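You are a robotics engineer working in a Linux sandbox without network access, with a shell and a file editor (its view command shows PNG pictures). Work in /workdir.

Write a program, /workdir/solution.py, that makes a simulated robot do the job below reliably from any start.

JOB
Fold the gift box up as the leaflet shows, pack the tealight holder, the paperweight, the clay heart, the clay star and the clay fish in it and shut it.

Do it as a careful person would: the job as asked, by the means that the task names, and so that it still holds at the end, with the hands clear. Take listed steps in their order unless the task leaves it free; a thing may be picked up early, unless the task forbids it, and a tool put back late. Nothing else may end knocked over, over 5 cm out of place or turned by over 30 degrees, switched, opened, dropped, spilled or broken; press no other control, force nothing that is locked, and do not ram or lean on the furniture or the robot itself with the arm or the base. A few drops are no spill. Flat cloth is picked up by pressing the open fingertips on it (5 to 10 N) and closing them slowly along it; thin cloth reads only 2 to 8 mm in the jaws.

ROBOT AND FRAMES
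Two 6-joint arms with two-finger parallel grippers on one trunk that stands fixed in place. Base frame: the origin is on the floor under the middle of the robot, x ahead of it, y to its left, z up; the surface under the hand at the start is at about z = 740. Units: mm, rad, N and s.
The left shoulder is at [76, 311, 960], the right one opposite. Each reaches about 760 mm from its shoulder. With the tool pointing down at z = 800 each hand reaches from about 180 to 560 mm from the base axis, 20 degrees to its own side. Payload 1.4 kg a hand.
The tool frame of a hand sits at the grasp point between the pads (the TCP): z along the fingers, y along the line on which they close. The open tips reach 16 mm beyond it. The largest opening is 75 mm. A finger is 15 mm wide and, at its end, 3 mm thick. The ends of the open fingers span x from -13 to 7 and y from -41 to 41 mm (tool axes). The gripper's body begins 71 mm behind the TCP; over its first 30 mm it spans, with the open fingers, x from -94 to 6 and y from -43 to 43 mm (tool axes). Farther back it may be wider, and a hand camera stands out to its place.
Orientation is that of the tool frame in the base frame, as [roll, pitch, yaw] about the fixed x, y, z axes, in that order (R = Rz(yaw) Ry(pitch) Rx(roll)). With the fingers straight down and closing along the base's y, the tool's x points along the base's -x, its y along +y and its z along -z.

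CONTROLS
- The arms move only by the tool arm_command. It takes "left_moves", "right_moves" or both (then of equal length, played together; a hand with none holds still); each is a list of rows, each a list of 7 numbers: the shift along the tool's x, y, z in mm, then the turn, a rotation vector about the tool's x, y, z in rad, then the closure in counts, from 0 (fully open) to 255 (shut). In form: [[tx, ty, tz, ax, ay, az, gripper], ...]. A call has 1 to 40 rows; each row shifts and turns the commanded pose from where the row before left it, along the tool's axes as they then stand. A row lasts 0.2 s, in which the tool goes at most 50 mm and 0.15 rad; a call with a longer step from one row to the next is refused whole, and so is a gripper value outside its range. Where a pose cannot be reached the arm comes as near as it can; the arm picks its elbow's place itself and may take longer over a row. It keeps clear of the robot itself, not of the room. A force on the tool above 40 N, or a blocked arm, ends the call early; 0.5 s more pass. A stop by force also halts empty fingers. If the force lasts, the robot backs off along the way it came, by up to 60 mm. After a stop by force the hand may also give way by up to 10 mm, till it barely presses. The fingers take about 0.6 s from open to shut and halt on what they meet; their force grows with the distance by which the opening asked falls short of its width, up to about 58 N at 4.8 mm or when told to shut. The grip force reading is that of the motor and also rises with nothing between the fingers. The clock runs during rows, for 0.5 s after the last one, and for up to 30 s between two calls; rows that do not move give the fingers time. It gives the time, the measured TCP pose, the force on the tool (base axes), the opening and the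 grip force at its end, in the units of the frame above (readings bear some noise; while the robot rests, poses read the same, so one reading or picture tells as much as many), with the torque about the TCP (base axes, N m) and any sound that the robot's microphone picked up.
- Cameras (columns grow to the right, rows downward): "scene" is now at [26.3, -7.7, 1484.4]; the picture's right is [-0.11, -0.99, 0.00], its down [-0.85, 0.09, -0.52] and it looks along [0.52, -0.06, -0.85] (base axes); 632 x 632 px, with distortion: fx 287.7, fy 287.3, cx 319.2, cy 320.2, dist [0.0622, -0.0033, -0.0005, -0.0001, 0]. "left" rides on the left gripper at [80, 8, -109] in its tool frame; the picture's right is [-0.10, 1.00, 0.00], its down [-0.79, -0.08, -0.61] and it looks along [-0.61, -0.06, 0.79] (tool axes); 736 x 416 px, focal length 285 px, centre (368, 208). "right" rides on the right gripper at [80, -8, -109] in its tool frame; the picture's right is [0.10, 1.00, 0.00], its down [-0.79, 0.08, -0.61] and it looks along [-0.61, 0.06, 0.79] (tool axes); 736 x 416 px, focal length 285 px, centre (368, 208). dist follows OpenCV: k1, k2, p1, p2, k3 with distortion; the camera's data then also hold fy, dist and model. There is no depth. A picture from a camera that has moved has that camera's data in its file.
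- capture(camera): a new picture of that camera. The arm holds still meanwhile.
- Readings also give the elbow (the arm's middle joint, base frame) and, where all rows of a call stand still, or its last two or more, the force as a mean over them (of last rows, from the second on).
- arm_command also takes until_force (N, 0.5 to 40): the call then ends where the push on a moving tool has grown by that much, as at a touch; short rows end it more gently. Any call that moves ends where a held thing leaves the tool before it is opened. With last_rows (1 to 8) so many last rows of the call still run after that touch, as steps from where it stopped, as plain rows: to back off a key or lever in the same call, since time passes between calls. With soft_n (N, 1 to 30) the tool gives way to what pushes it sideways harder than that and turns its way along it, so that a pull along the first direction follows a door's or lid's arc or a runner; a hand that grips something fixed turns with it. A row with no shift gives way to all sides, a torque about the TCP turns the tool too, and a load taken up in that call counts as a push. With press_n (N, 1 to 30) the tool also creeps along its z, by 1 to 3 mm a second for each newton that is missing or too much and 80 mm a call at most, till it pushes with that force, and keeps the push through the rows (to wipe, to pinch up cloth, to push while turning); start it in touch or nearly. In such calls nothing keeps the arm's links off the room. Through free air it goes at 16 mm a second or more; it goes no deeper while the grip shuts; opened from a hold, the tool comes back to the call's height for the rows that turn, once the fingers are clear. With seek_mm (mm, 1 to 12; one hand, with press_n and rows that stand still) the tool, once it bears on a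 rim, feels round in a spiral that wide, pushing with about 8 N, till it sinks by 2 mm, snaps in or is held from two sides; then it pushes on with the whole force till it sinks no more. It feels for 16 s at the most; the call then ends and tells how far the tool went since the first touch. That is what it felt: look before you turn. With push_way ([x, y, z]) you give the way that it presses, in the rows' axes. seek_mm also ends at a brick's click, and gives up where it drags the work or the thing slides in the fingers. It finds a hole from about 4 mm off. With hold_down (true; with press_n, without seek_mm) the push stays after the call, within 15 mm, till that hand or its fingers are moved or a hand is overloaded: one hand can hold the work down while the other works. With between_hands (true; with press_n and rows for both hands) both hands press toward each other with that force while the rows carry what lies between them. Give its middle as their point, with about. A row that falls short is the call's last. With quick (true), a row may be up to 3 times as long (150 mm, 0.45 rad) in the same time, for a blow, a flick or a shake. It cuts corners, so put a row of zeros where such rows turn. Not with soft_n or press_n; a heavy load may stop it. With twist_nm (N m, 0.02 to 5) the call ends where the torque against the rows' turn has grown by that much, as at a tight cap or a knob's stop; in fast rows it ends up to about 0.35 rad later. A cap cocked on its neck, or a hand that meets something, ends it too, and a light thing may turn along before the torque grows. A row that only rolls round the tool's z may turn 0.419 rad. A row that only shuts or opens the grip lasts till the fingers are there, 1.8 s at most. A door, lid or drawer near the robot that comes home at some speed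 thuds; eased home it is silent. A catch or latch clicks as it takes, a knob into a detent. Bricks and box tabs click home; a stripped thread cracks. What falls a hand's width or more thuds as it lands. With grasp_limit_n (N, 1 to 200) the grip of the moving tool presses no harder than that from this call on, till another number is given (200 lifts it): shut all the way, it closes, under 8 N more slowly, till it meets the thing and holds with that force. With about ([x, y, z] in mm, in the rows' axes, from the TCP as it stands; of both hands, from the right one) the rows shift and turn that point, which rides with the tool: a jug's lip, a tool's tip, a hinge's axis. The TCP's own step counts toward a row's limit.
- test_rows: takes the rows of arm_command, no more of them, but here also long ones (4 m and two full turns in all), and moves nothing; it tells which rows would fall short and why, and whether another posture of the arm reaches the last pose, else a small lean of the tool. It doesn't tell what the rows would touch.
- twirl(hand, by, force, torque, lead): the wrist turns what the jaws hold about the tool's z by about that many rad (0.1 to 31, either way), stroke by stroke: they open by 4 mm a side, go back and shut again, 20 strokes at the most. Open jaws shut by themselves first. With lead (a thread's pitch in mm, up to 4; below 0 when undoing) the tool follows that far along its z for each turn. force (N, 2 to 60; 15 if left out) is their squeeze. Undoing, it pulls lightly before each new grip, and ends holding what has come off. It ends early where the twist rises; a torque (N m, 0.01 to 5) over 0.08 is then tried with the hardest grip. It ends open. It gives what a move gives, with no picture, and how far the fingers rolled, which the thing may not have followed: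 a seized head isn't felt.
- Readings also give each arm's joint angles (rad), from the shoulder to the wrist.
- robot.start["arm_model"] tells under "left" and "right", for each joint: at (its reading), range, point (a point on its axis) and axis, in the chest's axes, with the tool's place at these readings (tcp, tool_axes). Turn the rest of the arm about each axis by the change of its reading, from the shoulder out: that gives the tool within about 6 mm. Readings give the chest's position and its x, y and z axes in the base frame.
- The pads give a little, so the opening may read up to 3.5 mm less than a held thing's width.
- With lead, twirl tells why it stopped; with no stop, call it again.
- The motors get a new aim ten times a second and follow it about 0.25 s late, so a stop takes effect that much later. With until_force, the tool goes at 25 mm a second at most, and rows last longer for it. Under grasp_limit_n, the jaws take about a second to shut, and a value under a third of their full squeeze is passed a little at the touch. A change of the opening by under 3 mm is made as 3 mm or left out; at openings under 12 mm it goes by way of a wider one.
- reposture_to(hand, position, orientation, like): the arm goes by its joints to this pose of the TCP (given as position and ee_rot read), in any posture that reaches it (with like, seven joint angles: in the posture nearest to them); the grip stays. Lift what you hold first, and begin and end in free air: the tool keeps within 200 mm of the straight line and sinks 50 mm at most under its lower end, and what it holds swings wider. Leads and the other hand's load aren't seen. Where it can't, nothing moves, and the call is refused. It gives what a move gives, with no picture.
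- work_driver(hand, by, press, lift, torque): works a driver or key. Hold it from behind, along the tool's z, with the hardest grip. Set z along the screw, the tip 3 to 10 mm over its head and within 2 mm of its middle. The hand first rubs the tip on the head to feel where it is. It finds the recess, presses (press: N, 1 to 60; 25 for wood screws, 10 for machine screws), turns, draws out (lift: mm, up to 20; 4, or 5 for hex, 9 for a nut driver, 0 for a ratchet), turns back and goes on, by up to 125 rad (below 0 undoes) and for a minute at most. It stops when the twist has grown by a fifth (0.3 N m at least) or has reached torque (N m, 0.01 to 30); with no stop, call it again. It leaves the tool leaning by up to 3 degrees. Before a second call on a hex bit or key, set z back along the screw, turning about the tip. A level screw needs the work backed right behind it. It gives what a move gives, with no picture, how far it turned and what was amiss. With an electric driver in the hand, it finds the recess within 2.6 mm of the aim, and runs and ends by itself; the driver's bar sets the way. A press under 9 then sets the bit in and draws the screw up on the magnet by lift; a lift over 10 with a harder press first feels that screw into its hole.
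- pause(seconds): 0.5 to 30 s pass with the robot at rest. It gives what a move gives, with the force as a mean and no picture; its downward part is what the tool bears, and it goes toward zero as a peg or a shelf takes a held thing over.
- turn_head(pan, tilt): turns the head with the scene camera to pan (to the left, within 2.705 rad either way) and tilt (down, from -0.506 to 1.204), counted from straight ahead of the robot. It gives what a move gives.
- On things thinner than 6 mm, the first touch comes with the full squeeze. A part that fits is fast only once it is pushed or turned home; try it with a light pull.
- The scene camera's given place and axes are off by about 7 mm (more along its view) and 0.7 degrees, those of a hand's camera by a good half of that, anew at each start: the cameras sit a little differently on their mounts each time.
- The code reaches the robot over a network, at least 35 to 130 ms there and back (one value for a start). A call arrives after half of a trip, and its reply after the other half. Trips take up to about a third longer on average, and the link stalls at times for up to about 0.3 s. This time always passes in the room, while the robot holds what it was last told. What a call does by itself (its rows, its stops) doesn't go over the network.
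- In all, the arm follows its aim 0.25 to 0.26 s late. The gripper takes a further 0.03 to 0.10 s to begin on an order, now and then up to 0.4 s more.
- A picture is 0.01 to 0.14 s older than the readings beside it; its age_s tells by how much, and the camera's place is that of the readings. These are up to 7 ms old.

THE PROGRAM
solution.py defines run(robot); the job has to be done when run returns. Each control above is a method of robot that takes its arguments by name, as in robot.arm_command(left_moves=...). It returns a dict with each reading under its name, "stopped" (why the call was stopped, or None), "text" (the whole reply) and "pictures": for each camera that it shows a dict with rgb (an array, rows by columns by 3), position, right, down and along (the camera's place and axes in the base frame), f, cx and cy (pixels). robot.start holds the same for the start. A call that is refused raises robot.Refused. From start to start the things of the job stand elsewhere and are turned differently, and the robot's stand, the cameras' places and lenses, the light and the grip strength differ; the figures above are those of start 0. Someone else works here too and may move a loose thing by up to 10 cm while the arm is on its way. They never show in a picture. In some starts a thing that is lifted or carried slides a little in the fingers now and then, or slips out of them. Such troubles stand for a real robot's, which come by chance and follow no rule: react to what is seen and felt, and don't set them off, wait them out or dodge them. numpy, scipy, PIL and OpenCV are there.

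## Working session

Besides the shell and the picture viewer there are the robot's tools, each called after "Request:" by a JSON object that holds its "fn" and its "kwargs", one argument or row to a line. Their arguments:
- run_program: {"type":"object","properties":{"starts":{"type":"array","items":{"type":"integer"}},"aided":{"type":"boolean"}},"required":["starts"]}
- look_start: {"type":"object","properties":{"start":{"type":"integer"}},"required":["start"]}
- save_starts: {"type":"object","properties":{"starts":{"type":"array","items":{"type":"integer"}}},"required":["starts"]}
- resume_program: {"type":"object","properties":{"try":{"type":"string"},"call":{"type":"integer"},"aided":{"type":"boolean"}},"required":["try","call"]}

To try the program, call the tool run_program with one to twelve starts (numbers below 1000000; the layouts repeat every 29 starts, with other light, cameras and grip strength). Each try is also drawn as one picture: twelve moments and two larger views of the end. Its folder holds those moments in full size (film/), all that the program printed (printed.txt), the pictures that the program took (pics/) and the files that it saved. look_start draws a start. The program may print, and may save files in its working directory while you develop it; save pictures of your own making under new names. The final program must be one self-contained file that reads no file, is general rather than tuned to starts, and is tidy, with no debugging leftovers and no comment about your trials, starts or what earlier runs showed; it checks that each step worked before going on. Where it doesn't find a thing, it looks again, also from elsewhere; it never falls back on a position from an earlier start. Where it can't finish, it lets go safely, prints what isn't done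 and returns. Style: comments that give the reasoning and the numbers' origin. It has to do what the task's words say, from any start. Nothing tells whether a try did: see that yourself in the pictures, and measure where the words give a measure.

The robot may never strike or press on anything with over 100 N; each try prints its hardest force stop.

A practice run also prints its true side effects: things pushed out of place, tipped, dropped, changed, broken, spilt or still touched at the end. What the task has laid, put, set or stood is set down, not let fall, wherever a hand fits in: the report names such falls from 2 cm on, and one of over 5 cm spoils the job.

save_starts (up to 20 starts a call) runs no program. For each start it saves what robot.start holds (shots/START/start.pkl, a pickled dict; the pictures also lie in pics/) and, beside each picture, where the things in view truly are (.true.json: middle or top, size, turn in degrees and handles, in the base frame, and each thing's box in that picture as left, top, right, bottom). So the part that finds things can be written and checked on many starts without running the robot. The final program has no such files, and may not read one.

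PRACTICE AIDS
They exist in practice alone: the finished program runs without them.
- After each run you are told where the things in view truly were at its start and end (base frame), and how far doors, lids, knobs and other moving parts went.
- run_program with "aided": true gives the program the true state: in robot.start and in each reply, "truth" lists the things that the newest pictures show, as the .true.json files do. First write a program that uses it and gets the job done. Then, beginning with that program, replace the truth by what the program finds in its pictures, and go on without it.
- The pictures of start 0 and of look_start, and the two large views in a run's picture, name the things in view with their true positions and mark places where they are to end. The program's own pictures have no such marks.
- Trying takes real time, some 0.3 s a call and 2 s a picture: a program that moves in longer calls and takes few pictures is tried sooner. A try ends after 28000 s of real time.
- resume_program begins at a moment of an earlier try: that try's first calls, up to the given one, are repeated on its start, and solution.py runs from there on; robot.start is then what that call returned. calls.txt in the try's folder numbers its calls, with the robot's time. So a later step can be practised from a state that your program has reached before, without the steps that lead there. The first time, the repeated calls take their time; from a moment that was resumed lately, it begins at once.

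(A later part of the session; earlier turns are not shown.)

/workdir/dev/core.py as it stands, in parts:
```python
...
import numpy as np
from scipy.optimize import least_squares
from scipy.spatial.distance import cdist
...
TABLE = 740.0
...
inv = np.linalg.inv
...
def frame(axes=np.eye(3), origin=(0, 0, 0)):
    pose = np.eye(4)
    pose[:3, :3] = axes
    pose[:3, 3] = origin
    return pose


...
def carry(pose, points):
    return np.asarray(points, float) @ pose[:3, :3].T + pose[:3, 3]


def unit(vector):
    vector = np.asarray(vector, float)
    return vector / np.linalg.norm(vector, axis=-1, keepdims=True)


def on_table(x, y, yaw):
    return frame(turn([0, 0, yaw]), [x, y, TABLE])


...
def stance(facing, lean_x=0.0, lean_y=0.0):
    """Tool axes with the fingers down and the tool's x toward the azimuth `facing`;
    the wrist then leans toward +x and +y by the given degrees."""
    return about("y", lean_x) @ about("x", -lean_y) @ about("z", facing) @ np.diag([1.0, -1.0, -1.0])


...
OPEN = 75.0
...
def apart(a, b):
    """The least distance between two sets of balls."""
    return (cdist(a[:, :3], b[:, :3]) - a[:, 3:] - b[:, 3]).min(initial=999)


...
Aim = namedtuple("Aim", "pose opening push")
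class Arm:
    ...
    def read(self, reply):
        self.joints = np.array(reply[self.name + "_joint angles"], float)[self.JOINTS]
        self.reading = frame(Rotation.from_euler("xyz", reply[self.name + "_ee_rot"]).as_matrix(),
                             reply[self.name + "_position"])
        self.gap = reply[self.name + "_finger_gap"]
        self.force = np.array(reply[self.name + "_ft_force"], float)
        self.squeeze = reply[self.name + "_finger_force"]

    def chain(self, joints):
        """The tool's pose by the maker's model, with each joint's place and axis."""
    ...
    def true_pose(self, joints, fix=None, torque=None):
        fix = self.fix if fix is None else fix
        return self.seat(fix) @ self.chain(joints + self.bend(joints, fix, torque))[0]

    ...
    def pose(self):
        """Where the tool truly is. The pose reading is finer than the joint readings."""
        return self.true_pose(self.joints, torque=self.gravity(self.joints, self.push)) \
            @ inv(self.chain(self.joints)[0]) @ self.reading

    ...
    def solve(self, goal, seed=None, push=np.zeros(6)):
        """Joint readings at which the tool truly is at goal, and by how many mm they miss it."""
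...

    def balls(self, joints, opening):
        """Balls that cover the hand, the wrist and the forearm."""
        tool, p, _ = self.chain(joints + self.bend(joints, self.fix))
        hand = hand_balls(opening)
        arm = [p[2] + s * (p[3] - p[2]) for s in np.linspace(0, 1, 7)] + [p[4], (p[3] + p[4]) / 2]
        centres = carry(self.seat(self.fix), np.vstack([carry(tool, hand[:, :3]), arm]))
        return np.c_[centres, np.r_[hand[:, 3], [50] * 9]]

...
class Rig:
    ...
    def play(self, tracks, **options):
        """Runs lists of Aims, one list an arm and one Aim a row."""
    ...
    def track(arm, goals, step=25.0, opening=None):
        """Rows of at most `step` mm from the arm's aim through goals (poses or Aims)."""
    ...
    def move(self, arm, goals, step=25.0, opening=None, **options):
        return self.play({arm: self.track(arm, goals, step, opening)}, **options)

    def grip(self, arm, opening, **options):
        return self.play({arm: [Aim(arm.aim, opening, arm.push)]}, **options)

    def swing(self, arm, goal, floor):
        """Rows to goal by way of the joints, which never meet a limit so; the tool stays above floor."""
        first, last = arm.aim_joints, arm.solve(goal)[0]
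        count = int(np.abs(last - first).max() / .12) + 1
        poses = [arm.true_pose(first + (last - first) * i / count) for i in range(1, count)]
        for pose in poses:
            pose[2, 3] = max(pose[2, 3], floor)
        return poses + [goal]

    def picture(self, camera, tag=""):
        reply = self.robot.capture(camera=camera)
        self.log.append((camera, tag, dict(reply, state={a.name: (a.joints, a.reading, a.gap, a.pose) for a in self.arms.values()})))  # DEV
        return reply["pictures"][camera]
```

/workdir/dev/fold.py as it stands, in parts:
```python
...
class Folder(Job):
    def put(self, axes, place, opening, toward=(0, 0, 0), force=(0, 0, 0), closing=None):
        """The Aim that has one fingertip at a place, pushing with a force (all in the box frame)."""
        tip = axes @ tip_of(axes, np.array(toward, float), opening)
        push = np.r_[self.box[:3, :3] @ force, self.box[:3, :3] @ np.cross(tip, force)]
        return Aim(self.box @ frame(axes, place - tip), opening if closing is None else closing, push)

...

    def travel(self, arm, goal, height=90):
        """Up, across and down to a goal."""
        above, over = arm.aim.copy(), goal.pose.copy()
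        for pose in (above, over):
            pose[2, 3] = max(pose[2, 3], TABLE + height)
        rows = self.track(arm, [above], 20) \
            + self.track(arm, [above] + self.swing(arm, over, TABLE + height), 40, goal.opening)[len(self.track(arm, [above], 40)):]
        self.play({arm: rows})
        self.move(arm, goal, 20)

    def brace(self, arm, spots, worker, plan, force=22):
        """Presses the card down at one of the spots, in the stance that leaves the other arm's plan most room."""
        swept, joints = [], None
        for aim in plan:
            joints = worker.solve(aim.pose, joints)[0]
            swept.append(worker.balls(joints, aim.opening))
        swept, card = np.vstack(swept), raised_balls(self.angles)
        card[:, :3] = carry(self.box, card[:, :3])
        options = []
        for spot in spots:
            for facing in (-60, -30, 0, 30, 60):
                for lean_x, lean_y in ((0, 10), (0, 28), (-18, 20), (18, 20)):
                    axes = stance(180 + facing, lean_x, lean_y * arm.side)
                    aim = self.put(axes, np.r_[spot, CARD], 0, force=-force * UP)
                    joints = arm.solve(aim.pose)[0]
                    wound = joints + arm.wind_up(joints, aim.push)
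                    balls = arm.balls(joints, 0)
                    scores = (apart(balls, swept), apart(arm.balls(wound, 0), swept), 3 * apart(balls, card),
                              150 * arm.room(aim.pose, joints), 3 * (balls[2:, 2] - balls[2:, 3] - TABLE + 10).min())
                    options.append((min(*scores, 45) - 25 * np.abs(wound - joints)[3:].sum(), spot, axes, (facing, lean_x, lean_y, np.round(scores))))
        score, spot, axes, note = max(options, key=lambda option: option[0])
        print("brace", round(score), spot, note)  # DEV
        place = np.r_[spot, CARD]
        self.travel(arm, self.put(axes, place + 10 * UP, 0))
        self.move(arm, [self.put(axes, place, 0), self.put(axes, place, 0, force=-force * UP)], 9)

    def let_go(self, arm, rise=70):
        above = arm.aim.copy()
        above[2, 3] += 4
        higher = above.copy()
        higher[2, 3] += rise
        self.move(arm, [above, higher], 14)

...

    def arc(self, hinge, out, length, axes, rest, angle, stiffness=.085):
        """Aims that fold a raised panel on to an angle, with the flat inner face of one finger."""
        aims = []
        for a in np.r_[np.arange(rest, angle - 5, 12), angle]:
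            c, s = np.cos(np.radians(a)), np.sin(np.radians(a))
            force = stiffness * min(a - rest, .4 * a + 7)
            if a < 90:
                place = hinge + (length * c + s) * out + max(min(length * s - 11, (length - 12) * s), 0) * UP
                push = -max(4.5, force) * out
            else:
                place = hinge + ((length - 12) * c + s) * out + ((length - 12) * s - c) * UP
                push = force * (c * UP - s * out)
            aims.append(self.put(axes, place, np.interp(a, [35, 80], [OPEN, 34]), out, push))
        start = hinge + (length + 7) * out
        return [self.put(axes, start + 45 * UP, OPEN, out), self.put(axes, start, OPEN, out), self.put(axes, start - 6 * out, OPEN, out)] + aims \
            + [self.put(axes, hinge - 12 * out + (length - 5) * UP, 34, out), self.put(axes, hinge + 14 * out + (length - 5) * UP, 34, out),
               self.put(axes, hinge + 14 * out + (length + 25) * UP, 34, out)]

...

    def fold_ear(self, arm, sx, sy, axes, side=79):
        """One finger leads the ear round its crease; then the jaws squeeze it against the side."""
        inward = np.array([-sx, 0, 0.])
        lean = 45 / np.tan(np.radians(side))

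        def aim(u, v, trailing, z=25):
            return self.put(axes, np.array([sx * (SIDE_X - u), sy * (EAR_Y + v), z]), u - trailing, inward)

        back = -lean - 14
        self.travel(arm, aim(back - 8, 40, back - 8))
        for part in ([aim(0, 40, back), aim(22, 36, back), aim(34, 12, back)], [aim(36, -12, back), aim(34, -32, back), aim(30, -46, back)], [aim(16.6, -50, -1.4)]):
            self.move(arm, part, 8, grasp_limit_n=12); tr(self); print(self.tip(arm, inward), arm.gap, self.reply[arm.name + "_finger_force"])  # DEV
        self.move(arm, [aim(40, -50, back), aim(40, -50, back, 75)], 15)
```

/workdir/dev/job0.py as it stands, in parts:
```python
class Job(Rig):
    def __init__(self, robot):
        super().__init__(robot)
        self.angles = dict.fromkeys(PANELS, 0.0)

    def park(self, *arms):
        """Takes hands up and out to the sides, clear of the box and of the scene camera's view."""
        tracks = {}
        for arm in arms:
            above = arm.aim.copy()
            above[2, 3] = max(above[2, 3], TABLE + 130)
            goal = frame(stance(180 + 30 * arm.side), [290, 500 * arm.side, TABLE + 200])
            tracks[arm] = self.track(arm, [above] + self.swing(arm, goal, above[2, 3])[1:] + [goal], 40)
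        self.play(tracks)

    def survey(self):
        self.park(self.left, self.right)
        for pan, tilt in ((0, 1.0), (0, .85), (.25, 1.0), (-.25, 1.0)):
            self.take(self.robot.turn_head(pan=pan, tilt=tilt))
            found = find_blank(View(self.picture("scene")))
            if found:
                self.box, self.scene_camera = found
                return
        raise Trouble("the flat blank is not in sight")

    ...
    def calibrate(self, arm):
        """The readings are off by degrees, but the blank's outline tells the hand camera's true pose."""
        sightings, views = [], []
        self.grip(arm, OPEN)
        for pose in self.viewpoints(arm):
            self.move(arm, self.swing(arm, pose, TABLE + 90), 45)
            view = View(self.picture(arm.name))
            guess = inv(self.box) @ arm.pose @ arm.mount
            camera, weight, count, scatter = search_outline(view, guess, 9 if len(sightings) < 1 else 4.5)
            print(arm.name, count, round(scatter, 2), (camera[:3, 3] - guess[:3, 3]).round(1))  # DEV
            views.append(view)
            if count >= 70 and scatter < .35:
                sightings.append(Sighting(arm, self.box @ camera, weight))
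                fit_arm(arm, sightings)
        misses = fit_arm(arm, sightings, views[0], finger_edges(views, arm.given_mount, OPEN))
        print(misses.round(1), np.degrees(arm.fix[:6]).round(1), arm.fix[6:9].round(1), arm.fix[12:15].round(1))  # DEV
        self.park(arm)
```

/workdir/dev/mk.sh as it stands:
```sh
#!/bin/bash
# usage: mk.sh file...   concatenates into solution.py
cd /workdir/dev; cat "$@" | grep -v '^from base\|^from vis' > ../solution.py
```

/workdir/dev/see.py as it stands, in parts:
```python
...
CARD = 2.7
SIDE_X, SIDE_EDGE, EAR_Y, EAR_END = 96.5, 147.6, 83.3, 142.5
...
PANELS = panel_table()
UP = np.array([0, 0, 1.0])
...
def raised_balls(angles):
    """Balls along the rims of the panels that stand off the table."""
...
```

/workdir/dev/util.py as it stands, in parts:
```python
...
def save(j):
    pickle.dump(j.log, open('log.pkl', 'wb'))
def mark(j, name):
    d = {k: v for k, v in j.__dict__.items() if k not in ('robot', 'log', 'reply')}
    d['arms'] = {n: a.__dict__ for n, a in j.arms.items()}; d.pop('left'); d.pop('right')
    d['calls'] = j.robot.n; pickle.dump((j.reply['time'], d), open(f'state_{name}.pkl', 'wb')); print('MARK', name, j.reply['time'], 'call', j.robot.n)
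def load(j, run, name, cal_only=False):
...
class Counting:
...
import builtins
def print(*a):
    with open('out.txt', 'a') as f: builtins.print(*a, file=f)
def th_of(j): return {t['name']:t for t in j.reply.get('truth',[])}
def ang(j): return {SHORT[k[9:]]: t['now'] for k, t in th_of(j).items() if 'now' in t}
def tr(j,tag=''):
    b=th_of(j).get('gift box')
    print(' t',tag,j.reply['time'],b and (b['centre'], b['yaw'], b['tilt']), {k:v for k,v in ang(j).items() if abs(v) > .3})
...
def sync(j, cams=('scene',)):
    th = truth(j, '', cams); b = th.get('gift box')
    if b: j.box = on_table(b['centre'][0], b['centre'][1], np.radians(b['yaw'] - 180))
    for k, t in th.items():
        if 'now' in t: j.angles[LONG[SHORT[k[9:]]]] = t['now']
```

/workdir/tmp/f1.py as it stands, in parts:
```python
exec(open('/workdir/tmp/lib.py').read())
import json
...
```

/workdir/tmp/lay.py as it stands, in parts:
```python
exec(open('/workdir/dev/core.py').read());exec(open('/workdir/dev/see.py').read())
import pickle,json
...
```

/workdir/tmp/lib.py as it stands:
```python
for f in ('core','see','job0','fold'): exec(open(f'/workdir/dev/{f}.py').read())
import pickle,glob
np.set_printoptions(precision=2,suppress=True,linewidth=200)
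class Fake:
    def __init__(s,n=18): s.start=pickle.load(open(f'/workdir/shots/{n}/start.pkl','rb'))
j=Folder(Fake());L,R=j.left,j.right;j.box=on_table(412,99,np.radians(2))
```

```bash
cd /workdir && python3 - <<'E'
s=open('dev/core.py').read()
s=s.replace('''    def grip(self, arm, opening''','''    def follow(self, arm, aims, most=14, tolerance=3.0, step=10, **options):
        """Goes through Aims against a resistance: at each, the push is raised (to `most` N) till the hand is there.
        Returns by how many mm the hand misses the last one."""
        extra = np.zeros(3)
        for aim in aims:
            for _ in range(4):
                force = aim.push[:3] + extra
                force *= min(1, most / (np.linalg.norm(force) + 1e-9))
                extra = force - aim.push[:3]
                self.move(arm, aim._replace(push=aim.push + np.r_[extra, 0, 0, 0]), step, **options)
                miss = aim.pose[:3, 3] - arm.pose[:3, 3]
                if getattr(self, "loud", 0): print("   f", carry(inv(self.box), aim.pose[:3, 3]), "miss", miss @ self.box[:3, :3], "F", force @ self.box[:3, :3], "gap", arm.gap, arm.squeeze, {k: v for k, v in ang(self).items() if k in self.loud}, th_of(self).get("gift box", {}).get("centre"))  # DEV
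                extra = extra + .8 * arm.force_for(miss)
                if np.linalg.norm(miss) < tolerance:
                    break
        return np.linalg.norm(miss)

    def grip(self, arm, opening''').replace('''    def balls(self, joints''','''    def force_for(self, shift):
        """The push whose wind-up shifts the tool's aim by that much."""
        tool, points, axes = self.chain(self.joints)
        levers = np.cross(axes, tool[:3, 3] - points)
        return np.linalg.solve(levers.T @ (levers / self.STIFFNESS[:, None]) / 1000, shift)

    def balls(self, joints''')
open('dev/core.py','w').write(s)
s=open('dev/fold.py').read()
a=s.index('    def arc(');b=s.index('    def fold_ear(')
s=s[:a]+'''    def arc(self, hinge, out, length, axes, rest, angle, stiffness=.11):
        """Aims that fold a raised panel on to an angle, with the flat inner face of one finger."""
        def aim(x, z, opening, push=(0, 0, 0)):
            return self.put(axes, hinge + x * out + z * UP, opening, out, push)

        lift, fold, radius = [aim(length + 7, 45, OPEN), aim(length + 7, 0, OPEN), aim(length, 0, OPEN, -3 * out)], [], length - 12
        for a in np.arange(rest, 37, 5):
            c, s = np.cos(np.radians(a)), np.sin(np.radians(a))
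            lift.append(aim(length * c, length * (s - np.sin(np.radians(rest))), OPEN, -7 * out))
        for a in np.r_[np.arange(46, angle - 5, 13), angle]:
            c, s = np.cos(np.radians(a)), np.sin(np.radians(a))
            force, opening = stiffness * (.4 * a + 7) + 2, np.interp(a, [40, 80], [OPEN, 34])
            if a < 90:
                fold.append(aim(length * c + s, length * s - 12, opening, -force * out))
            else:
                fold.append(aim(radius * c + s, radius * s - c, opening, force * (c * UP - s * out)))
        return lift, fold, [aim(-12, length - 8, 34), aim(14, length - 5, 34), aim(14, length + 25, 34)]

    def push_over(self, arm, lift, fold, leave):
        self.travel(arm, lift[0], 45)
        self.move(arm, lift[1:], 10); tr(self)
        miss = self.follow(arm, fold, 15)
        self.move(arm, leave, 14); tr(self)

'''+s[b:]
s=s.replace('plan, force=22','plan, force=26')
open('dev/fold.py','w').write(s)
E
cat > dev/e12.py <<'E'
def run(robot):
    j=Folder(Counting(robot));L,R=j.left,j.right;load(j,'023','pinched');sync(j,('left',));j.loud=('ns','fs')
    for name,lx in (('near side',-10),('far side',5)):
        P=PANELS[name];plan=j.arc(P.hinge+[0,20,0],P.out,51,stance(90,lx,22),j.angles[name],143)
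        j.travel(L,plan[0][0]);j.nearest=999
        j.brace(R,[(-P.out[0]*x,y) for x in (40,60) for y in (-20,-40)],L,sum(plan,[]));sync(j,('left',))
        j.push_over(L,*plan);j.let_go(R);sync(j,('left',));print('nearest',j.nearest);j.park(R)
    j.park(L);sync(j);mark(j,'sides')
    save(j)
E
dev/mk.sh core.py see.py job0.py fold.py util.py e12.py
```

```text
(no output)
```

Request:
{"fn": "resume_program", "kwargs": {
  "try": "runs/023_start18",
  "call": 76,
  "aided": true
}}

```text
start 18: the program crashed; ended at 251 s after 46 calls; force stops 0; side effects: none; picture: runs/024_start18/film.png
truly, at the start (base frame, mm): gift box middle [412.0, 99.0, 741.0], turned -178.0 degrees; tealight holder middle [312.0, -414.0, 749.0], turned 127.0 degrees; gift box inside top [412.0, 97.0, 743.0], turned -178.0 degrees; paperweight middle [535.0, -299.0, 749.0], turned -63.0 degrees; clay heart middle [388.0, 496.0, 748.0], turned 177.0 degrees; clay star middle [292.0, 346.0, 748.0], turned -171.0 degrees; clay fish middle [554.0, 331.0, 748.0], turned 111.0 degrees; gift box right lid wing middle [307.0, -127.0, 741.0], turned to 0.0 degrees (shut 90.0, open 0.0); gift box right back ear middle [294.0, -17.0, 741.0], turned to 0.0 degrees (shut 90.0, open 0.0); gift box lid middle [419.0, -121.0, 741.0], turned to 0.0 degrees (shut 90.0, open 0.0); gift box back wall middle [416.0, -14.0, 741.0], turned to -0.0 degrees (shut 90.0, open 0.0); gift box lid flap middle [422.0, -223.0, 741.0], turned to 0.0 degrees (shut 90.0, open 0.0); gift box right side middle [290.0, 95.0, 741.0], turned to 0.0 degrees (shut 90.0, open 0.0); gift box left lid wing middle [531.0, -120.0, 741.0], turned to 0.0 degrees (shut 90.0, open 0.0); gift box left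 back ear middle [538.0, -9.0, 741.0], turned to 0.0 degrees (shut 90.0, open 0.0); gift box left side middle [534.0, 102.0, 741.0], turned to 0.0 degrees (shut 90.0, open 0.0)
truly, at the end (base frame, mm): gift box middle [412.0, 99.0, 741.0], turned -178.0 degrees; tealight holder middle [312.0, -414.0, 749.0], turned 127.0 degrees; gift box inside top [412.0, 97.0, 743.0], turned -178.0 degrees; paperweight middle [535.0, -299.0, 749.0], turned -63.0 degrees; clay heart middle [388.0, 496.0, 748.0], turned 177.0 degrees; clay star middle [292.0, 346.0, 748.0], turned -171.0 degrees; clay fish middle [554.0, 331.0, 748.0], turned 111.0 degrees; gift box left back ear middle [537.0, -9.0, 745.0], turned to 0.0 degrees (shut 90.0, open 0.0); gift box left side middle [534.0, 103.0, 745.0], turned to 8.2 degrees (shut 90.0, open 0.0); gift box right side middle [311.0, 96.0, 767.0], turned to 79.2 degrees (shut 90.0, open 0.0); gift box back wall middle [415.0, -13.0, 742.0], turned to 0.1 degrees (shut 90.0, open 0.0); gift box right back ear middle [314.0, -15.0, 766.0], turned to -0.7 degrees (shut 90.0, open 0.0); gift box front wall middle [409.0, 211.0, 742.0], turned to 0.1 degrees (shut 90.0, open 0.0); leaflet middle [700.0, 103.0, 873.0], turned -91.0 degrees; gift box left lid wing middle [530.0, -120.0, 742.0], turned to 0.0 degrees (shut 90.0, open 0.0); gift box right front ear middle [307.0, 209.0, 766.0], turned to -0.7 degrees (shut 90.0, open 0.0)
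truly, parts that move: gift box right lid wing turns from 90 (shut) to 0 (open) degrees: 0 at the start, 0 to 0 on the way, 0 at the end; gift box right back ear turns from 90 (shut) to 0 (open) degrees: 0 at the start, -6.6 to 0.1 on the way, -0.7 at the end; gift box lid turns from 90 (shut) to 0 (open) degrees: 0 at the start, -0.1 to 0 on the way, -0.1 at the end; gift box back wall turns from 90 (shut) to 0 (open) degrees: -0 at the start, -0 to 0.2 on the way, 0.1 at the end; gift box lid flap turns from 90 (shut) to 0 (open) degrees: 0 at the start, 0 to 0 on the way, 0 at the end; gift box right side turns from 90 (shut) to 0 (open) degrees: 0 at the start, 0 to 137.9 on the way, 79.2 at the end; gift box left lid wing turns from 90 (shut) to 0 (open) degrees: 0 at the start, 0 to 0 on the way, 0 at the end; gift box left back ear turns from 90 (shut) to 0 (open) degrees: 0 at the start, 0 to 0.1 on the way, 0 at the end
Traceback (most recent call last):
  File "solution.py", line 843, in run
    j.travel(L,plan[0][0]);j.nearest=999
    ~~~~~~~~^^^^^^^^^^^^^^
  File "solution.py", line 683, in travel
    self.move(arm, goal, 20)
    ~~~~~~~~~^^^^^^^^^^^^^^^
  File "solution.py", line 288, in move
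    return self.play({arm: self.track(arm, goals, step, opening)}, **options)
           ~~~~~~~~~^^^^^^^^^^^^^^^^^^^^^^^^^^^^^^^^^^^^^^^^^^^^^^^^^^^^^^^^^
  File "solution.py", line 264, in play
    if self.fails > 2: save(self); raise Trouble("DEV abort")  # DEV
                                   ^^^^^^^^^^^^^^^^^^^^^^^^^^
<run_path>.Trouble: DEV abort
```

```bash
cd /workdir && dev/o
```

```text
12:04
 T  ([409.0, 99.0, 741.0], -178.0, 0) {'ns': 10.0, 'fs': 8.2}
brace 36 (np.float64(60.0), -20) (60, 0, 28, array([ 51.,  50., 188.,  74.,  41.]))
 T  ([409.0, 99.0, 741.0], -178.0, 0) {'ns': 10.0, 'fs': 8.2}
 t  214.4 ([409.0, 99.0, 741.0], -178.0, 0) {'ns': 26.8, 'fs': 8.2}
   f [-101.6   19.5   47.9] miss [ 4.4 -2.3  3.8] F [4.8 0.  0. ] gap 70.3 2.1 {'ns': 30.5, 'fs': 8.2} [410.0, 100.0, 741.0]
   f [-101.6   19.5   47.9] miss [ 3.  -2.3  1.7] F [4.7 0.4 1.7] gap 70.3 2.6 {'ns': 33.0, 'fs': 8.2} [410.0, 100.0, 741.0]
   f [-101.6   19.5   47.9] miss [ 2.8 -2.7  1.9] F [5.1 0.1 1.4] gap 70.3 2.9 {'ns': 33.4, 'fs': 8.2} [410.0, 100.0, 741.0]
   f [-101.6   19.5   47.9] miss [ 2.3 -2.6  1.5] F [ 5.4 -0.2  1.3] gap 70.5 3.1 {'ns': 33.9, 'fs': 8.2} [410.0, 100.0, 741.0]
   f [-99.1  19.5  53.8] miss [ 3.8 -3.   0.3] F [ 6.3 -0.6  1.1] gap 56.2 3.7 {'ns': 46.2, 'fs': 8.2} [411.0, 100.0, 741.0]
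   f [-99.1  19.5  53.8] miss [ 3.2 -3.1 -0.1] F [ 7.5 -1.6 -1.1] gap 56.2 3.1 {'ns': 47.2, 'fs': 8.2} [411.0, 100.0, 741.0]
   f [-99.1  19.5  53.8] miss [ 3.  -2.8  0.8] F [ 8.8 -2.8 -3.6] gap 56.2 3.7 {'ns': 47.2, 'fs': 8.2} [411.0, 100.0, 741.0]
   f [-99.1  19.5  53.8] miss [ 2.7 -2.5  1.1] F [ 9.6 -3.5 -5. ] gap 56.2 3.0 {'ns': 47.1, 'fs': 8.2} [411.0, 99.0, 741.0]
   f [-95.2  19.5  57.4] miss [-17.    2.6  -5.1] F [10.7 -4.1 -5.8] gap 44.2 2.2 {'ns': 88.6, 'fs': 8.2} [412.0, 99.0, 742.0]
   f [-95.2  19.5  57.4] miss [-15.4   4.2  -5. ] F [ 6.6 -2.9 -2. ] gap 41.4 1.9 {'ns': 88.3, 'fs': 8.2} [412.0, 99.0, 741.0]
   f [-95.2  19.5  57.4] miss [-9.8  5.1 -4.5] F [ 2.9 -1.5  1.6] gap 41.2 1.1 {'ns': 80.3, 'fs': 8.2} [412.0, 99.0, 741.0]
   f [-95.2  19.5  57.4] miss [-7.2  5.2 -3.9] F [ 1.1 -0.6  3.2] gap 41.2 0.4 {'ns': 77.1, 'fs': 8.2} [412.0, 99.0, 741.0]
   f [-88.   19.5  59. ] miss [ 0.1  4.  -4.2] F [0.4 0.3 4.2] gap 35.7 1.2 {'ns': 79.5, 'fs': 8.2} [412.0, 99.0, 741.0]
   f [-88.   19.5  59. ] miss [-0.3  4.  -4.1] F [ 1.7 -0.   1.5] gap 35.7 1.1 {'ns': 80.1, 'fs': 8.2} [412.0, 99.0, 741.0]
   f [-88.   19.5  59. ] miss [-0.5  3.8 -3.5] F [ 2.7 -0.3 -1. ] gap 35.7 1.8 {'ns': 80.4, 'fs': 8.2} [412.0, 99.0, 741.0]
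   f [-88.   19.5  59. ] miss [-0.7  3.3 -1.6] F [ 3.6 -0.4 -2.8] gap 35.9 1.3 {'ns': 80.2, 'fs': 8.2} [412.0, 99.0, 741.0]
   f [-78.1  19.5  59. ] miss [2.3 1.  0.1] F [ 4.2  0.  -4. ] gap 33.1 1.3 {'ns': 90.6, 'fs': 8.2} [412.0, 99.0, 741.0]
   f [-69.5  19.5  57. ] miss [ 1.  -0.1  1.1] F [ 4.8  0.1 -6.2] gap 33.1 1.5 {'ns': 106.0, 'fs': 8.2} [412.0, 99.0, 741.0]
   f [-61.6  19.5  53.1] miss [ 3.  -2.7  3.3] F [ 4.4  0.3 -7.5] gap 33.1 1.1 {'ns': 118.8, 'fs': 8.2} [412.0, 99.0, 741.0]
   f [-61.6  19.5  53.1] miss [ 2.9 -2.8  3.2] F [ 4.3  0.3 -6.4] gap 33.1 1.4 {'ns': 118.7, 'fs': 8.2} [412.0, 99.0, 741.0]
   f [-61.6  19.5  53.1] miss [ 2.7 -2.8  3. ] F [ 4.1  0.4 -5.3] gap 33.1 1.5 {'ns': 119.3, 'fs': 8.2} [412.0, 99.0, 741.0]
   f [-61.6  19.5  53.1] miss [ 2.6 -2.8  3.2] F [ 4.   0.3 -4.3] gap 33.1 1.6 {'ns': 119.4, 'fs': 8.2} [412.0, 99.0, 741.0]
   f [-54.7  19.5  47.5] miss [ 4.1 -2.3  1.7] F [ 2.9  0.4 -5. ] gap 33.0 1.5 {'ns': 130.6, 'fs': 8.2} [412.0, 99.0, 741.0]
   f [-54.7  19.5  47.5] miss [ 3.6 -2.7  1.9] F [ 3.5 -0.  -5.5] gap 33.1 1.5 {'ns': 131.7, 'fs': 8.2} [412.0, 99.0, 741.0]
   f [-54.7  19.5  47.5] miss [ 2.3 -2.4  2.9] F [ 4.  -0.4 -5.8] gap 33.1 1.4 {'ns': 134.4, 'fs': 8.2} [412.0, 99.0, 741.0]
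   f [-54.7  19.5  47.5] miss [ 2.3 -2.2  2.7] F [ 3.8 -0.3 -4.7] gap 33.1 1.7 {'ns': 134.4, 'fs': 8.2} [412.0, 99.0, 741.0]
   f [-52.   19.5  44.5] miss [ 4.8 -2.3  0.2] F [ 3.  -0.3 -4.5] gap 33.1 1.3 {'ns': 134.9, 'fs': 8.2} [412.0, 99.0, 741.0]
   f [-52.   19.5  44.5] miss [ 4.  -2.4  1.2] F [ 4.4 -1.1 -6.6] gap 33.1 1.7 {'ns': 136.4, 'fs': 8.2} [412.0, 99.0, 741.0]
   f [-52.   19.5  44.5] miss [ 3.3 -2.8  1.5] F [ 5.2 -1.6 -7.5] gap 33.1 1.6 {'ns': 137.4, 'fs': 8.2} [412.0, 99.0, 741.0]
   f [-52.   19.5  44.5] miss [ 3.3 -2.8  1.4] F [ 5.7 -2.1 -8.1] gap 33.1 2.1 {'ns': 137.9, 'fs': 8.2} [412.0, 99.0, 741.0]
 t  243.3 ([412.0, 99.0, 741.0], -178.0, 0) {'fs': 8.2, 'ns': 79.2, 'nfe': -0.7, 'nbe': -0.7}
 T  ([412.0, 99.0, 741.0], -178.0, 0) {'ns': 79.2, 'fs': 8.2, 'nfe': -0.7, 'nbe': -0.7}
nearest 50.328079040807054
  !! 247.5 None ['right hand out of reach, approached as far as the arm can: row 3 (row 3: joint 3 at its end (1 is at the shoulder); short by 34.0 mm and 0.07 rad)']
  !! 249.9 None ['left hand out of reach, approached as far as the arm can: row 9 (row 9: the arm would meet the other arm; short by 4.0 mm and 0.0 rad)']
  !! 250.7 None ['left hand out of reach, approached as far as the arm can: row 1 (row 1: the arm would meet the other arm; short by 17.0 mm and 0.017 rad)']
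    ~~~~~~~~~^^^^^^^^^^^^^^^
  File "solution.py", line 288, in move
    return self.play({arm: self.track(arm, goals, step, opening)}, **options)
           ~~~~~~~~~^^^^^^^^^^^^^^^^^^^^^^^^^^^^^^^^^^^^^^^^^^^^^^^^^^^^^^^^^
  File "solution.py", line 264, in play
    if self.fails > 2: save(self); raise Trouble("DEV abort")  # DEV
                                   ^^^^^^^^^^^^^^^^^^^^^^^^^^
<run_path>.Trouble: DEV abort
```

```bash
cd /workdir && cat > tmp/t2.py <<'E'
exec(open('/workdir/tmp/lib.py').read())
exec(open('/workdir/dev/util.py').read().replace("def print(*a):","def print_(*a):"))
np.set_printoptions(precision=2,suppress=True,linewidth=200)
j.robot.n=0;load(j,'023','pinched')
a=j.put(stance(240,0,-28),np.r_[60,-20,CARD],0)
for dz in (0,40,74,100,130):
    P=a.pose.copy();P[2,3]+=dz;print(R.solve(P))
P=a.pose.copy();P[2,3]+=74
R.aim=P;R.aim_joints=R.solve(P)[0]
above=P.copy();above[2,3]=TABLE+130
goal = frame(stance(180 + 30 * R.side), [290, 500 * R.side, TABLE + 200])
q=R.aim_joints
for r in j.track(R,[above]+j.swing(R,goal,above[2,3])[1:]+[goal],40)[:6]:
    q,m=R.solve(r.pose,q);print(q,m,r.pose[:3,3])
E
python3 tmp/t2.py; tail -12 runs/024_start18/calls.txt | cut -c1-250
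```

```text
(array([ 0.65,  1.23,  0.79,  0.77,  1.14, -0.36]), np.float64(0.006765301343112767))
(array([ 0.65,  1.18,  0.73,  0.88,  1.14, -0.36]), np.float64(0.012585822501814432))
(array([ 0.65,  1.17,  0.62,  1.01,  1.14, -0.36]), np.float64(0.0006758416643508888))
(array([ 0.65,  1.2 ,  0.46,  1.14,  1.14, -0.36]), np.float64(0.019105959832434773))
(array([ 0.65,  1.41,  0.03,  1.47,  1.14, -0.36]), np.float64(6.075718377409963))
[ 0.65  1.27  0.27  1.26  1.14 -0.36] 0.021366291385084724 [472.98  79.24 870.  ]
[ 0.59  1.12  0.55  1.13  1.16 -0.36] 0.02425032344382984 [485.73  48.71 870.  ]
[ 0.54  1.07  0.66  1.09  1.18 -0.35] 0.0008433144595963441 [498.49  18.17 870.  ]
[ 0.48  1.04  0.71  1.08  1.19 -0.34] 0.00023119259750050794 [511.24 -12.36 870.  ]
[ 0.42  1.03  0.73  1.08  1.21 -0.34] 0.021686990529477142 [524.  -42.9 870. ]
[ 0.36  0.98  0.81  1.06  1.23 -0.33] 0.00015168286942867057 [529.53 -74.57 870.  ]
111 237.2 s arm_command
112 238.0 s arm_command
113 238.8 s arm_command
114 239.5 s arm_command
115 240.3 s arm_command
116 241.1 s arm_command
117 243.3 s arm_command
118 246.1 s arm_command
119 246.2 s capture
120 247.5 s arm_command
121 249.9 s arm_command
122 250.7 s arm_command
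```

```bash
cd /workdir && python3 - <<'E'
s=open('dev/core.py').read()
a=s.index('    def follow(');b=s.index('    def grip(')
s=s[:a]+'''    def follow(self, arm, aims, most=14, tolerance=3.0, step=10, **options):
        """Goes through pushing Aims; where the hand lags, the push is raised (to `most` N).
        Returns by how many mm the hand lags at the last one."""
        extra = 0
        for aim in aims:
            force, way = np.linalg.norm(aim.push[:3]), unit(aim.push[:3])
            for _ in range(4):
                extra = np.clip(extra, -force, most - force)
                self.move(arm, aim._replace(push=aim.push * (1 + extra / force)), step, **options)
                lag = (aim.pose[:3, 3] - arm.pose[:3, 3]) @ way
                if getattr(self, "loud", 0): print("   f", carry(inv(self.box), aim.pose[:3, 3]), "miss", (aim.pose[:3, 3] - arm.pose[:3, 3]) @ self.box[:3, :3], "F", round(force + extra, 1), "gap", arm.gap, arm.squeeze, {k: v for k, v in ang(self).items() if k in self.loud}, th_of(self).get("gift box", {}).get("centre"))  # DEV
                spent = force + extra > most - .1
                if abs(lag) > tolerance:
                    extra += np.clip(.3 * lag, -2.5, 2.5)
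                if lag < tolerance or spent:
                    break
        return lag

'''+s[b:]
a=s.index('    def force_for(');b=s.index('    def balls(')
s=s[:a]+s[b:]
a=s.index('    def swing(');b=s.index('    def picture(')
s=s[:a]+s[b:]
open('dev/core.py','w').write(s)
s=open('dev/job0.py').read()
a=s.index('    def park(');b=s.index('    def survey(')
s=s[:a]+'''    def card_balls(self):
        balls = raised_balls(self.angles)
        return np.c_[carry(self.box, balls[:, :3]), balls[:, 3]]

    def route(self, arm, goal, opening):
        """Rows to a pose by way of the joints, which never meet a limit so. The shoulder lifts the hand
        over the things on the table (20 mm high) and over the card that stands."""
        first, last, card = arm.aim_joints, arm.solve(goal)[0], self.card_balls()
        path = np.linspace(first, last, int(np.abs(last - first).max() / .1) + 2)

        def lifted(joints, lift):
            return np.clip(joints + [0, -lift, 0, lift, 0, 0], *(arm.limits + [.03, -.03]).T)

        def clear(joints):
            balls = arm.balls(joints, max(opening, arm.opening))
            return (balls[:, 2] - balls[:, 3]).min() > TABLE + 35 and apart(balls, card) > 18

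        lifts = maximum_filter1d([next((lift for lift in np.arange(0, .7, .035) if clear(lifted(joints, lift))), .7)
                                  for joints in path], 5)
        poses = [arm.true_pose(lifted(joints, lift)) for joints, lift in zip(path, lifts)]
        still = np.zeros(6)
        return self.track(arm, [Aim(poses[0], arm.opening, still)] + [Aim(pose, opening, still) for pose in poses[1:] + [goal]], 35)

    def travel(self, arm, goal):
        """Takes a hand through free air to an Aim."""
        return self.play({arm: self.route(arm, goal.pose, goal.opening)})

    def park(self, *arms):
        """Takes hands up and out to the sides, clear of the box and of the scene camera's view."""
        self.play({arm: self.route(arm, frame(stance(180 + 30 * arm.side), [290, 500 * arm.side, TABLE + 200]), arm.opening)
                   for arm in arms})

'''+s[b:]
s=s.replace("self.move(arm, self.swing(arm, pose, TABLE + 90), 45)","self.travel(arm, Aim(pose, OPEN, None))").replace("        self.angles = dict","        self.box = on_table(0, 0, 0)\n        self.angles = dict")
open('dev/job0.py','w').write(s)
s=open('dev/core.py').read().replace("from scipy.optimize","from scipy.ndimage import maximum_filter1d\nfrom scipy.optimize")
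open('dev/core.py','w').write(s)
s=open('dev/fold.py').read()
a=s.index('    def travel(');b=s.index('    def brace(')
s=s[:a]+s[b:]
s=s.replace('''        swept, card = np.vstack(swept), raised_balls(self.angles)
        card[:, :3] = carry(self.box, card[:, :3])
''','''        swept, card = np.vstack(swept), self.card_balls()
''').replace("def let_go(self, arm, rise=70)","def let_go(self, arm, rise=30)")
a=s.index('    def arc(')
s=s[:a]+'''    def arc(self, hinge, out, length, axes, rest, angle, stiffness=.11):
        """Aims that fold a raised panel on to an angle, with the flat inner face of one finger."""
        def aim(x, z, opening, push=(0, 0, 0)):
            return self.put(axes, hinge + x * out + z * UP, opening, out, push)

        lift, fold, radius = [aim(length + 7, 45, OPEN), aim(length + 7, 0, OPEN), aim(length, 0, OPEN, -3 * out)], [], length - 12
        bite = length * np.sin(np.radians(rest))
        for a in np.arange(rest, 42, 5):
            c, s = np.cos(np.radians(a)), np.sin(np.radians(a))
            lift.append(aim(length * c, length * s - bite, OPEN, -7 * out))
        for a in np.r_[np.arange(54, angle - 5, 14), angle]:
            c, s = np.cos(np.radians(a)), np.sin(np.radians(a))
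            force, opening = stiffness * (.4 * a + 7) + 2.5, np.interp(a, [40, 80], [OPEN, 34])
            if a < 90:
                fold.append(aim(length * c + s, length * s - 11, opening, force * (.5 * c * UP - out)))
            else:
                fold.append(aim(radius * c + s, radius * s - c, opening, force * (c * UP - s * out)))
        return lift, fold, [aim(-12, length - 8, 34), aim(14, length - 5, 34), aim(14, length + 25, 34)]

    def push_over(self, arm, lift, fold, leave):
        self.move(arm, lift[1:], 10); tr(self)
        miss = self.follow(arm, fold, 13)
        self.move(arm, leave, 14); tr(self)

    def ear_path(self, sx, sy, axes, side, angle):
        """One finger leads the ear round its crease; then the jaws squeeze it against the side."""
        inward, along = np.array([-sx, 0, 0.]), np.array([0, sy, 0.])
        back = -50 / np.tan(np.radians(side)) - 7

        def aim(u, v, trailing=back, z=24, push=(0, 0)):
            return self.put(axes, (u - SIDE_X) * inward + (EAR_Y + v) * along + z * UP, u - trailing, inward, push[0] * inward + push[1] * along)

        squeezed = 57 * np.sin(np.radians(angle)) + CARD
        come = [aim(back - 8, 45, back - 8, 70), aim(back - 8, 45, back - 8)]
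        fold = [aim(0, 45, push=(1.5, 0)), aim(22, 44, push=(2, -1)), aim(35, 22, push=(1, -2.5)), aim(38, 0, push=(0, -3)),
                aim(38, -20, push=(0, -3)), aim(38, -42, push=(0, -2))]
        return come, fold, [aim(squeezed - 4, -42, -4)] * 3, [aim(44, -42), aim(44, -42, z=70)]

    def fold_ear(self, arm, come, fold, squeeze, leave):
        self.move(arm, come[1:], 12)
        self.follow(arm, fold, 7, 5)
        self.play({arm: squeeze}); tr(self); print(arm.gap, arm.squeeze)
        self.move(arm, leave, 15); tr(self)
'''
open('dev/fold.py','w').write(s)
E
cat > dev/e12.py <<'E'
def run(robot):
    j=Folder(Counting(robot));L,R=j.left,j.right;load(j,'023','pinched');sync(j,('left',));j.loud=('ns','fs')
    for name,lx in (('near side',-10),('far side',5)):
        P=PANELS[name];plan=j.arc(P.hinge+[0,20,0],P.out,51,stance(90,lx,22),j.angles[name],143)
        j.travel(L,plan[0][0]);j.nearest=999
        j.brace(R,[(-P.out[0]*x,y) for x in (40,60) for y in (-20,-40)],L,sum(plan,[]));sync(j,('left',))
        j.push_over(L,*plan);j.let_go(R);sync(j,('left',));j.park(R);print('nearest',j.nearest)
    j.park(L);sync(j);mark(j,'sides')
    for sx,name in ((-1,'near'),(1,'far')):
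        j.loud=(name[0]+'s',name[0]+'fe')
        plan=j.ear_path(sx,1,stance(90,0,25),j.angles[name+' side'],148)
        j.travel(L,plan[0][0]);j.nearest=999
        j.brace(R,[(x,-50) for x in (-40,0,40)],L,sum(plan,[]),20);sync(j,('left',))
        j.fold_ear(L,*plan);j.let_go(R);sync(j,('left',));j.park(R);print('nearest',j.nearest)
    j.park(L);sync(j);mark(j,'fe')
    save(j)
E
dev/mk.sh core.py see.py job0.py fold.py util.py e12.py
```

```text
(no output)
```

Request:
{"fn": "resume_program", "kwargs": {
  "try": "runs/023_start18",
  "call": 76,
  "aided": true
}}

```text
start 18: the program ran to its end; ended at 352 s after 77 calls; force stops 0; side effects: none; picture: runs/025_start18/film.png
truly, at the start (base frame, mm): gift box middle [412.0, 99.0, 741.0], turned -178.0 degrees; tealight holder middle [312.0, -414.0, 749.0], turned 127.0 degrees; gift box inside top [412.0, 97.0, 743.0], turned -178.0 degrees; paperweight middle [535.0, -299.0, 749.0], turned -63.0 degrees; clay heart middle [388.0, 496.0, 748.0], turned 177.0 degrees; clay star middle [292.0, 346.0, 748.0], turned -171.0 degrees; clay fish middle [554.0, 331.0, 748.0], turned 111.0 degrees; gift box right lid wing middle [307.0, -127.0, 741.0], turned to 0.0 degrees (shut 90.0, open 0.0); gift box right back ear middle [294.0, -17.0, 741.0], turned to 0.0 degrees (shut 90.0, open 0.0); gift box lid middle [419.0, -121.0, 741.0], turned to 0.0 degrees (shut 90.0, open 0.0); gift box back wall middle [416.0, -14.0, 741.0], turned to -0.0 degrees (shut 90.0, open 0.0); gift box lid flap middle [422.0, -223.0, 741.0], turned to 0.0 degrees (shut 90.0, open 0.0); gift box right side middle [290.0, 95.0, 741.0], turned to 0.0 degrees (shut 90.0, open 0.0); gift box left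 lid wing middle [531.0, -120.0, 741.0], turned to 0.0 degrees (shut 90.0, open 0.0); gift box left back ear middle [538.0, -9.0, 741.0], turned to 0.0 degrees (shut 90.0, open 0.0); gift box left side middle [534.0, 102.0, 741.0], turned to 0.0 degrees (shut 90.0, open 0.0)
truly, at the end (base frame, mm): gift box middle [416.0, 94.0, 741.0], turned 178.0 degrees; tealight holder middle [312.0, -414.0, 749.0], turned 127.0 degrees; gift box inside top [416.0, 92.0, 743.0], turned 178.0 degrees; paperweight middle [535.0, -299.0, 749.0], turned -63.0 degrees; clay heart middle [388.0, 496.0, 748.0], turned 177.0 degrees; clay star middle [292.0, 346.0, 748.0], turned -171.0 degrees; clay fish middle [554.0, 331.0, 748.0], turned 111.0 degrees; gift box inner wall middle [423.0, 264.0, 742.0], turned to 1.3 degrees (shut 90.0, open 0.0); gift box right front ear middle [315.0, 211.0, 766.0], turned to 1.2 degrees (shut 90.0, open 0.0); gift box wall top middle [422.0, 235.0, 742.0], turned to 0.4 degrees (shut 90.0, open 0.0); gift box lid flap middle [402.0, -227.0, 742.0], turned to 0.0 degrees (shut 90.0, open 0.0); gift box front wall middle [420.0, 206.0, 741.0], turned to -0.0 degrees (shut 90.0, open 0.0); gift box left front ear middle [524.0, 202.0, 766.0], turned to 3.8 degrees (shut 90.0, open 0.0); gift box right lid wing middle [295.0, -124.0, 742.0], turned to 0.0 degrees (shut 90.0, open 0.0); gift box right side middle [310.0, 99.0, 765.0], turned to 68.8 degrees (shut 90.0, open 0.0); gift box lid middle [407.0, -125.0, 742.0], turned to -0.1 degrees (shut 90.0, open 0.0)
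truly, parts that move: gift box right lid wing turns from 90 (shut) to 0 (open) degrees: 0 at the start, 0 to 0 on the way, 0 at the end; gift box right back ear turns from 90 (shut) to 0 (open) degrees: 0 at the start, -3.7 to 0.1 on the way, -0.9 at the end; gift box lid turns from 90 (shut) to 0 (open) degrees: 0 at the start, -0.2 to 0 on the way, -0.1 at the end; gift box back wall turns from 90 (shut) to 0 (open) degrees: -0 at the start, -0 to 1 on the way, 0.1 at the end; gift box lid flap turns from 90 (shut) to 0 (open) degrees: 0 at the start, 0 to 0 on the way, 0 at the end; gift box right side turns from 90 (shut) to 0 (open) degrees: 0 at the start, 0 to 136.7 on the way, 68.8 at the end; gift box left lid wing turns from 90 (shut) to 0 (open) degrees: 0 at the start, 0 to 0 on the way, 0 at the end; gift box left back ear turns from 90 (shut) to 0 (open) degrees: 0 at the start, -1.4 to 0 on the way, -1.2 at the end
```

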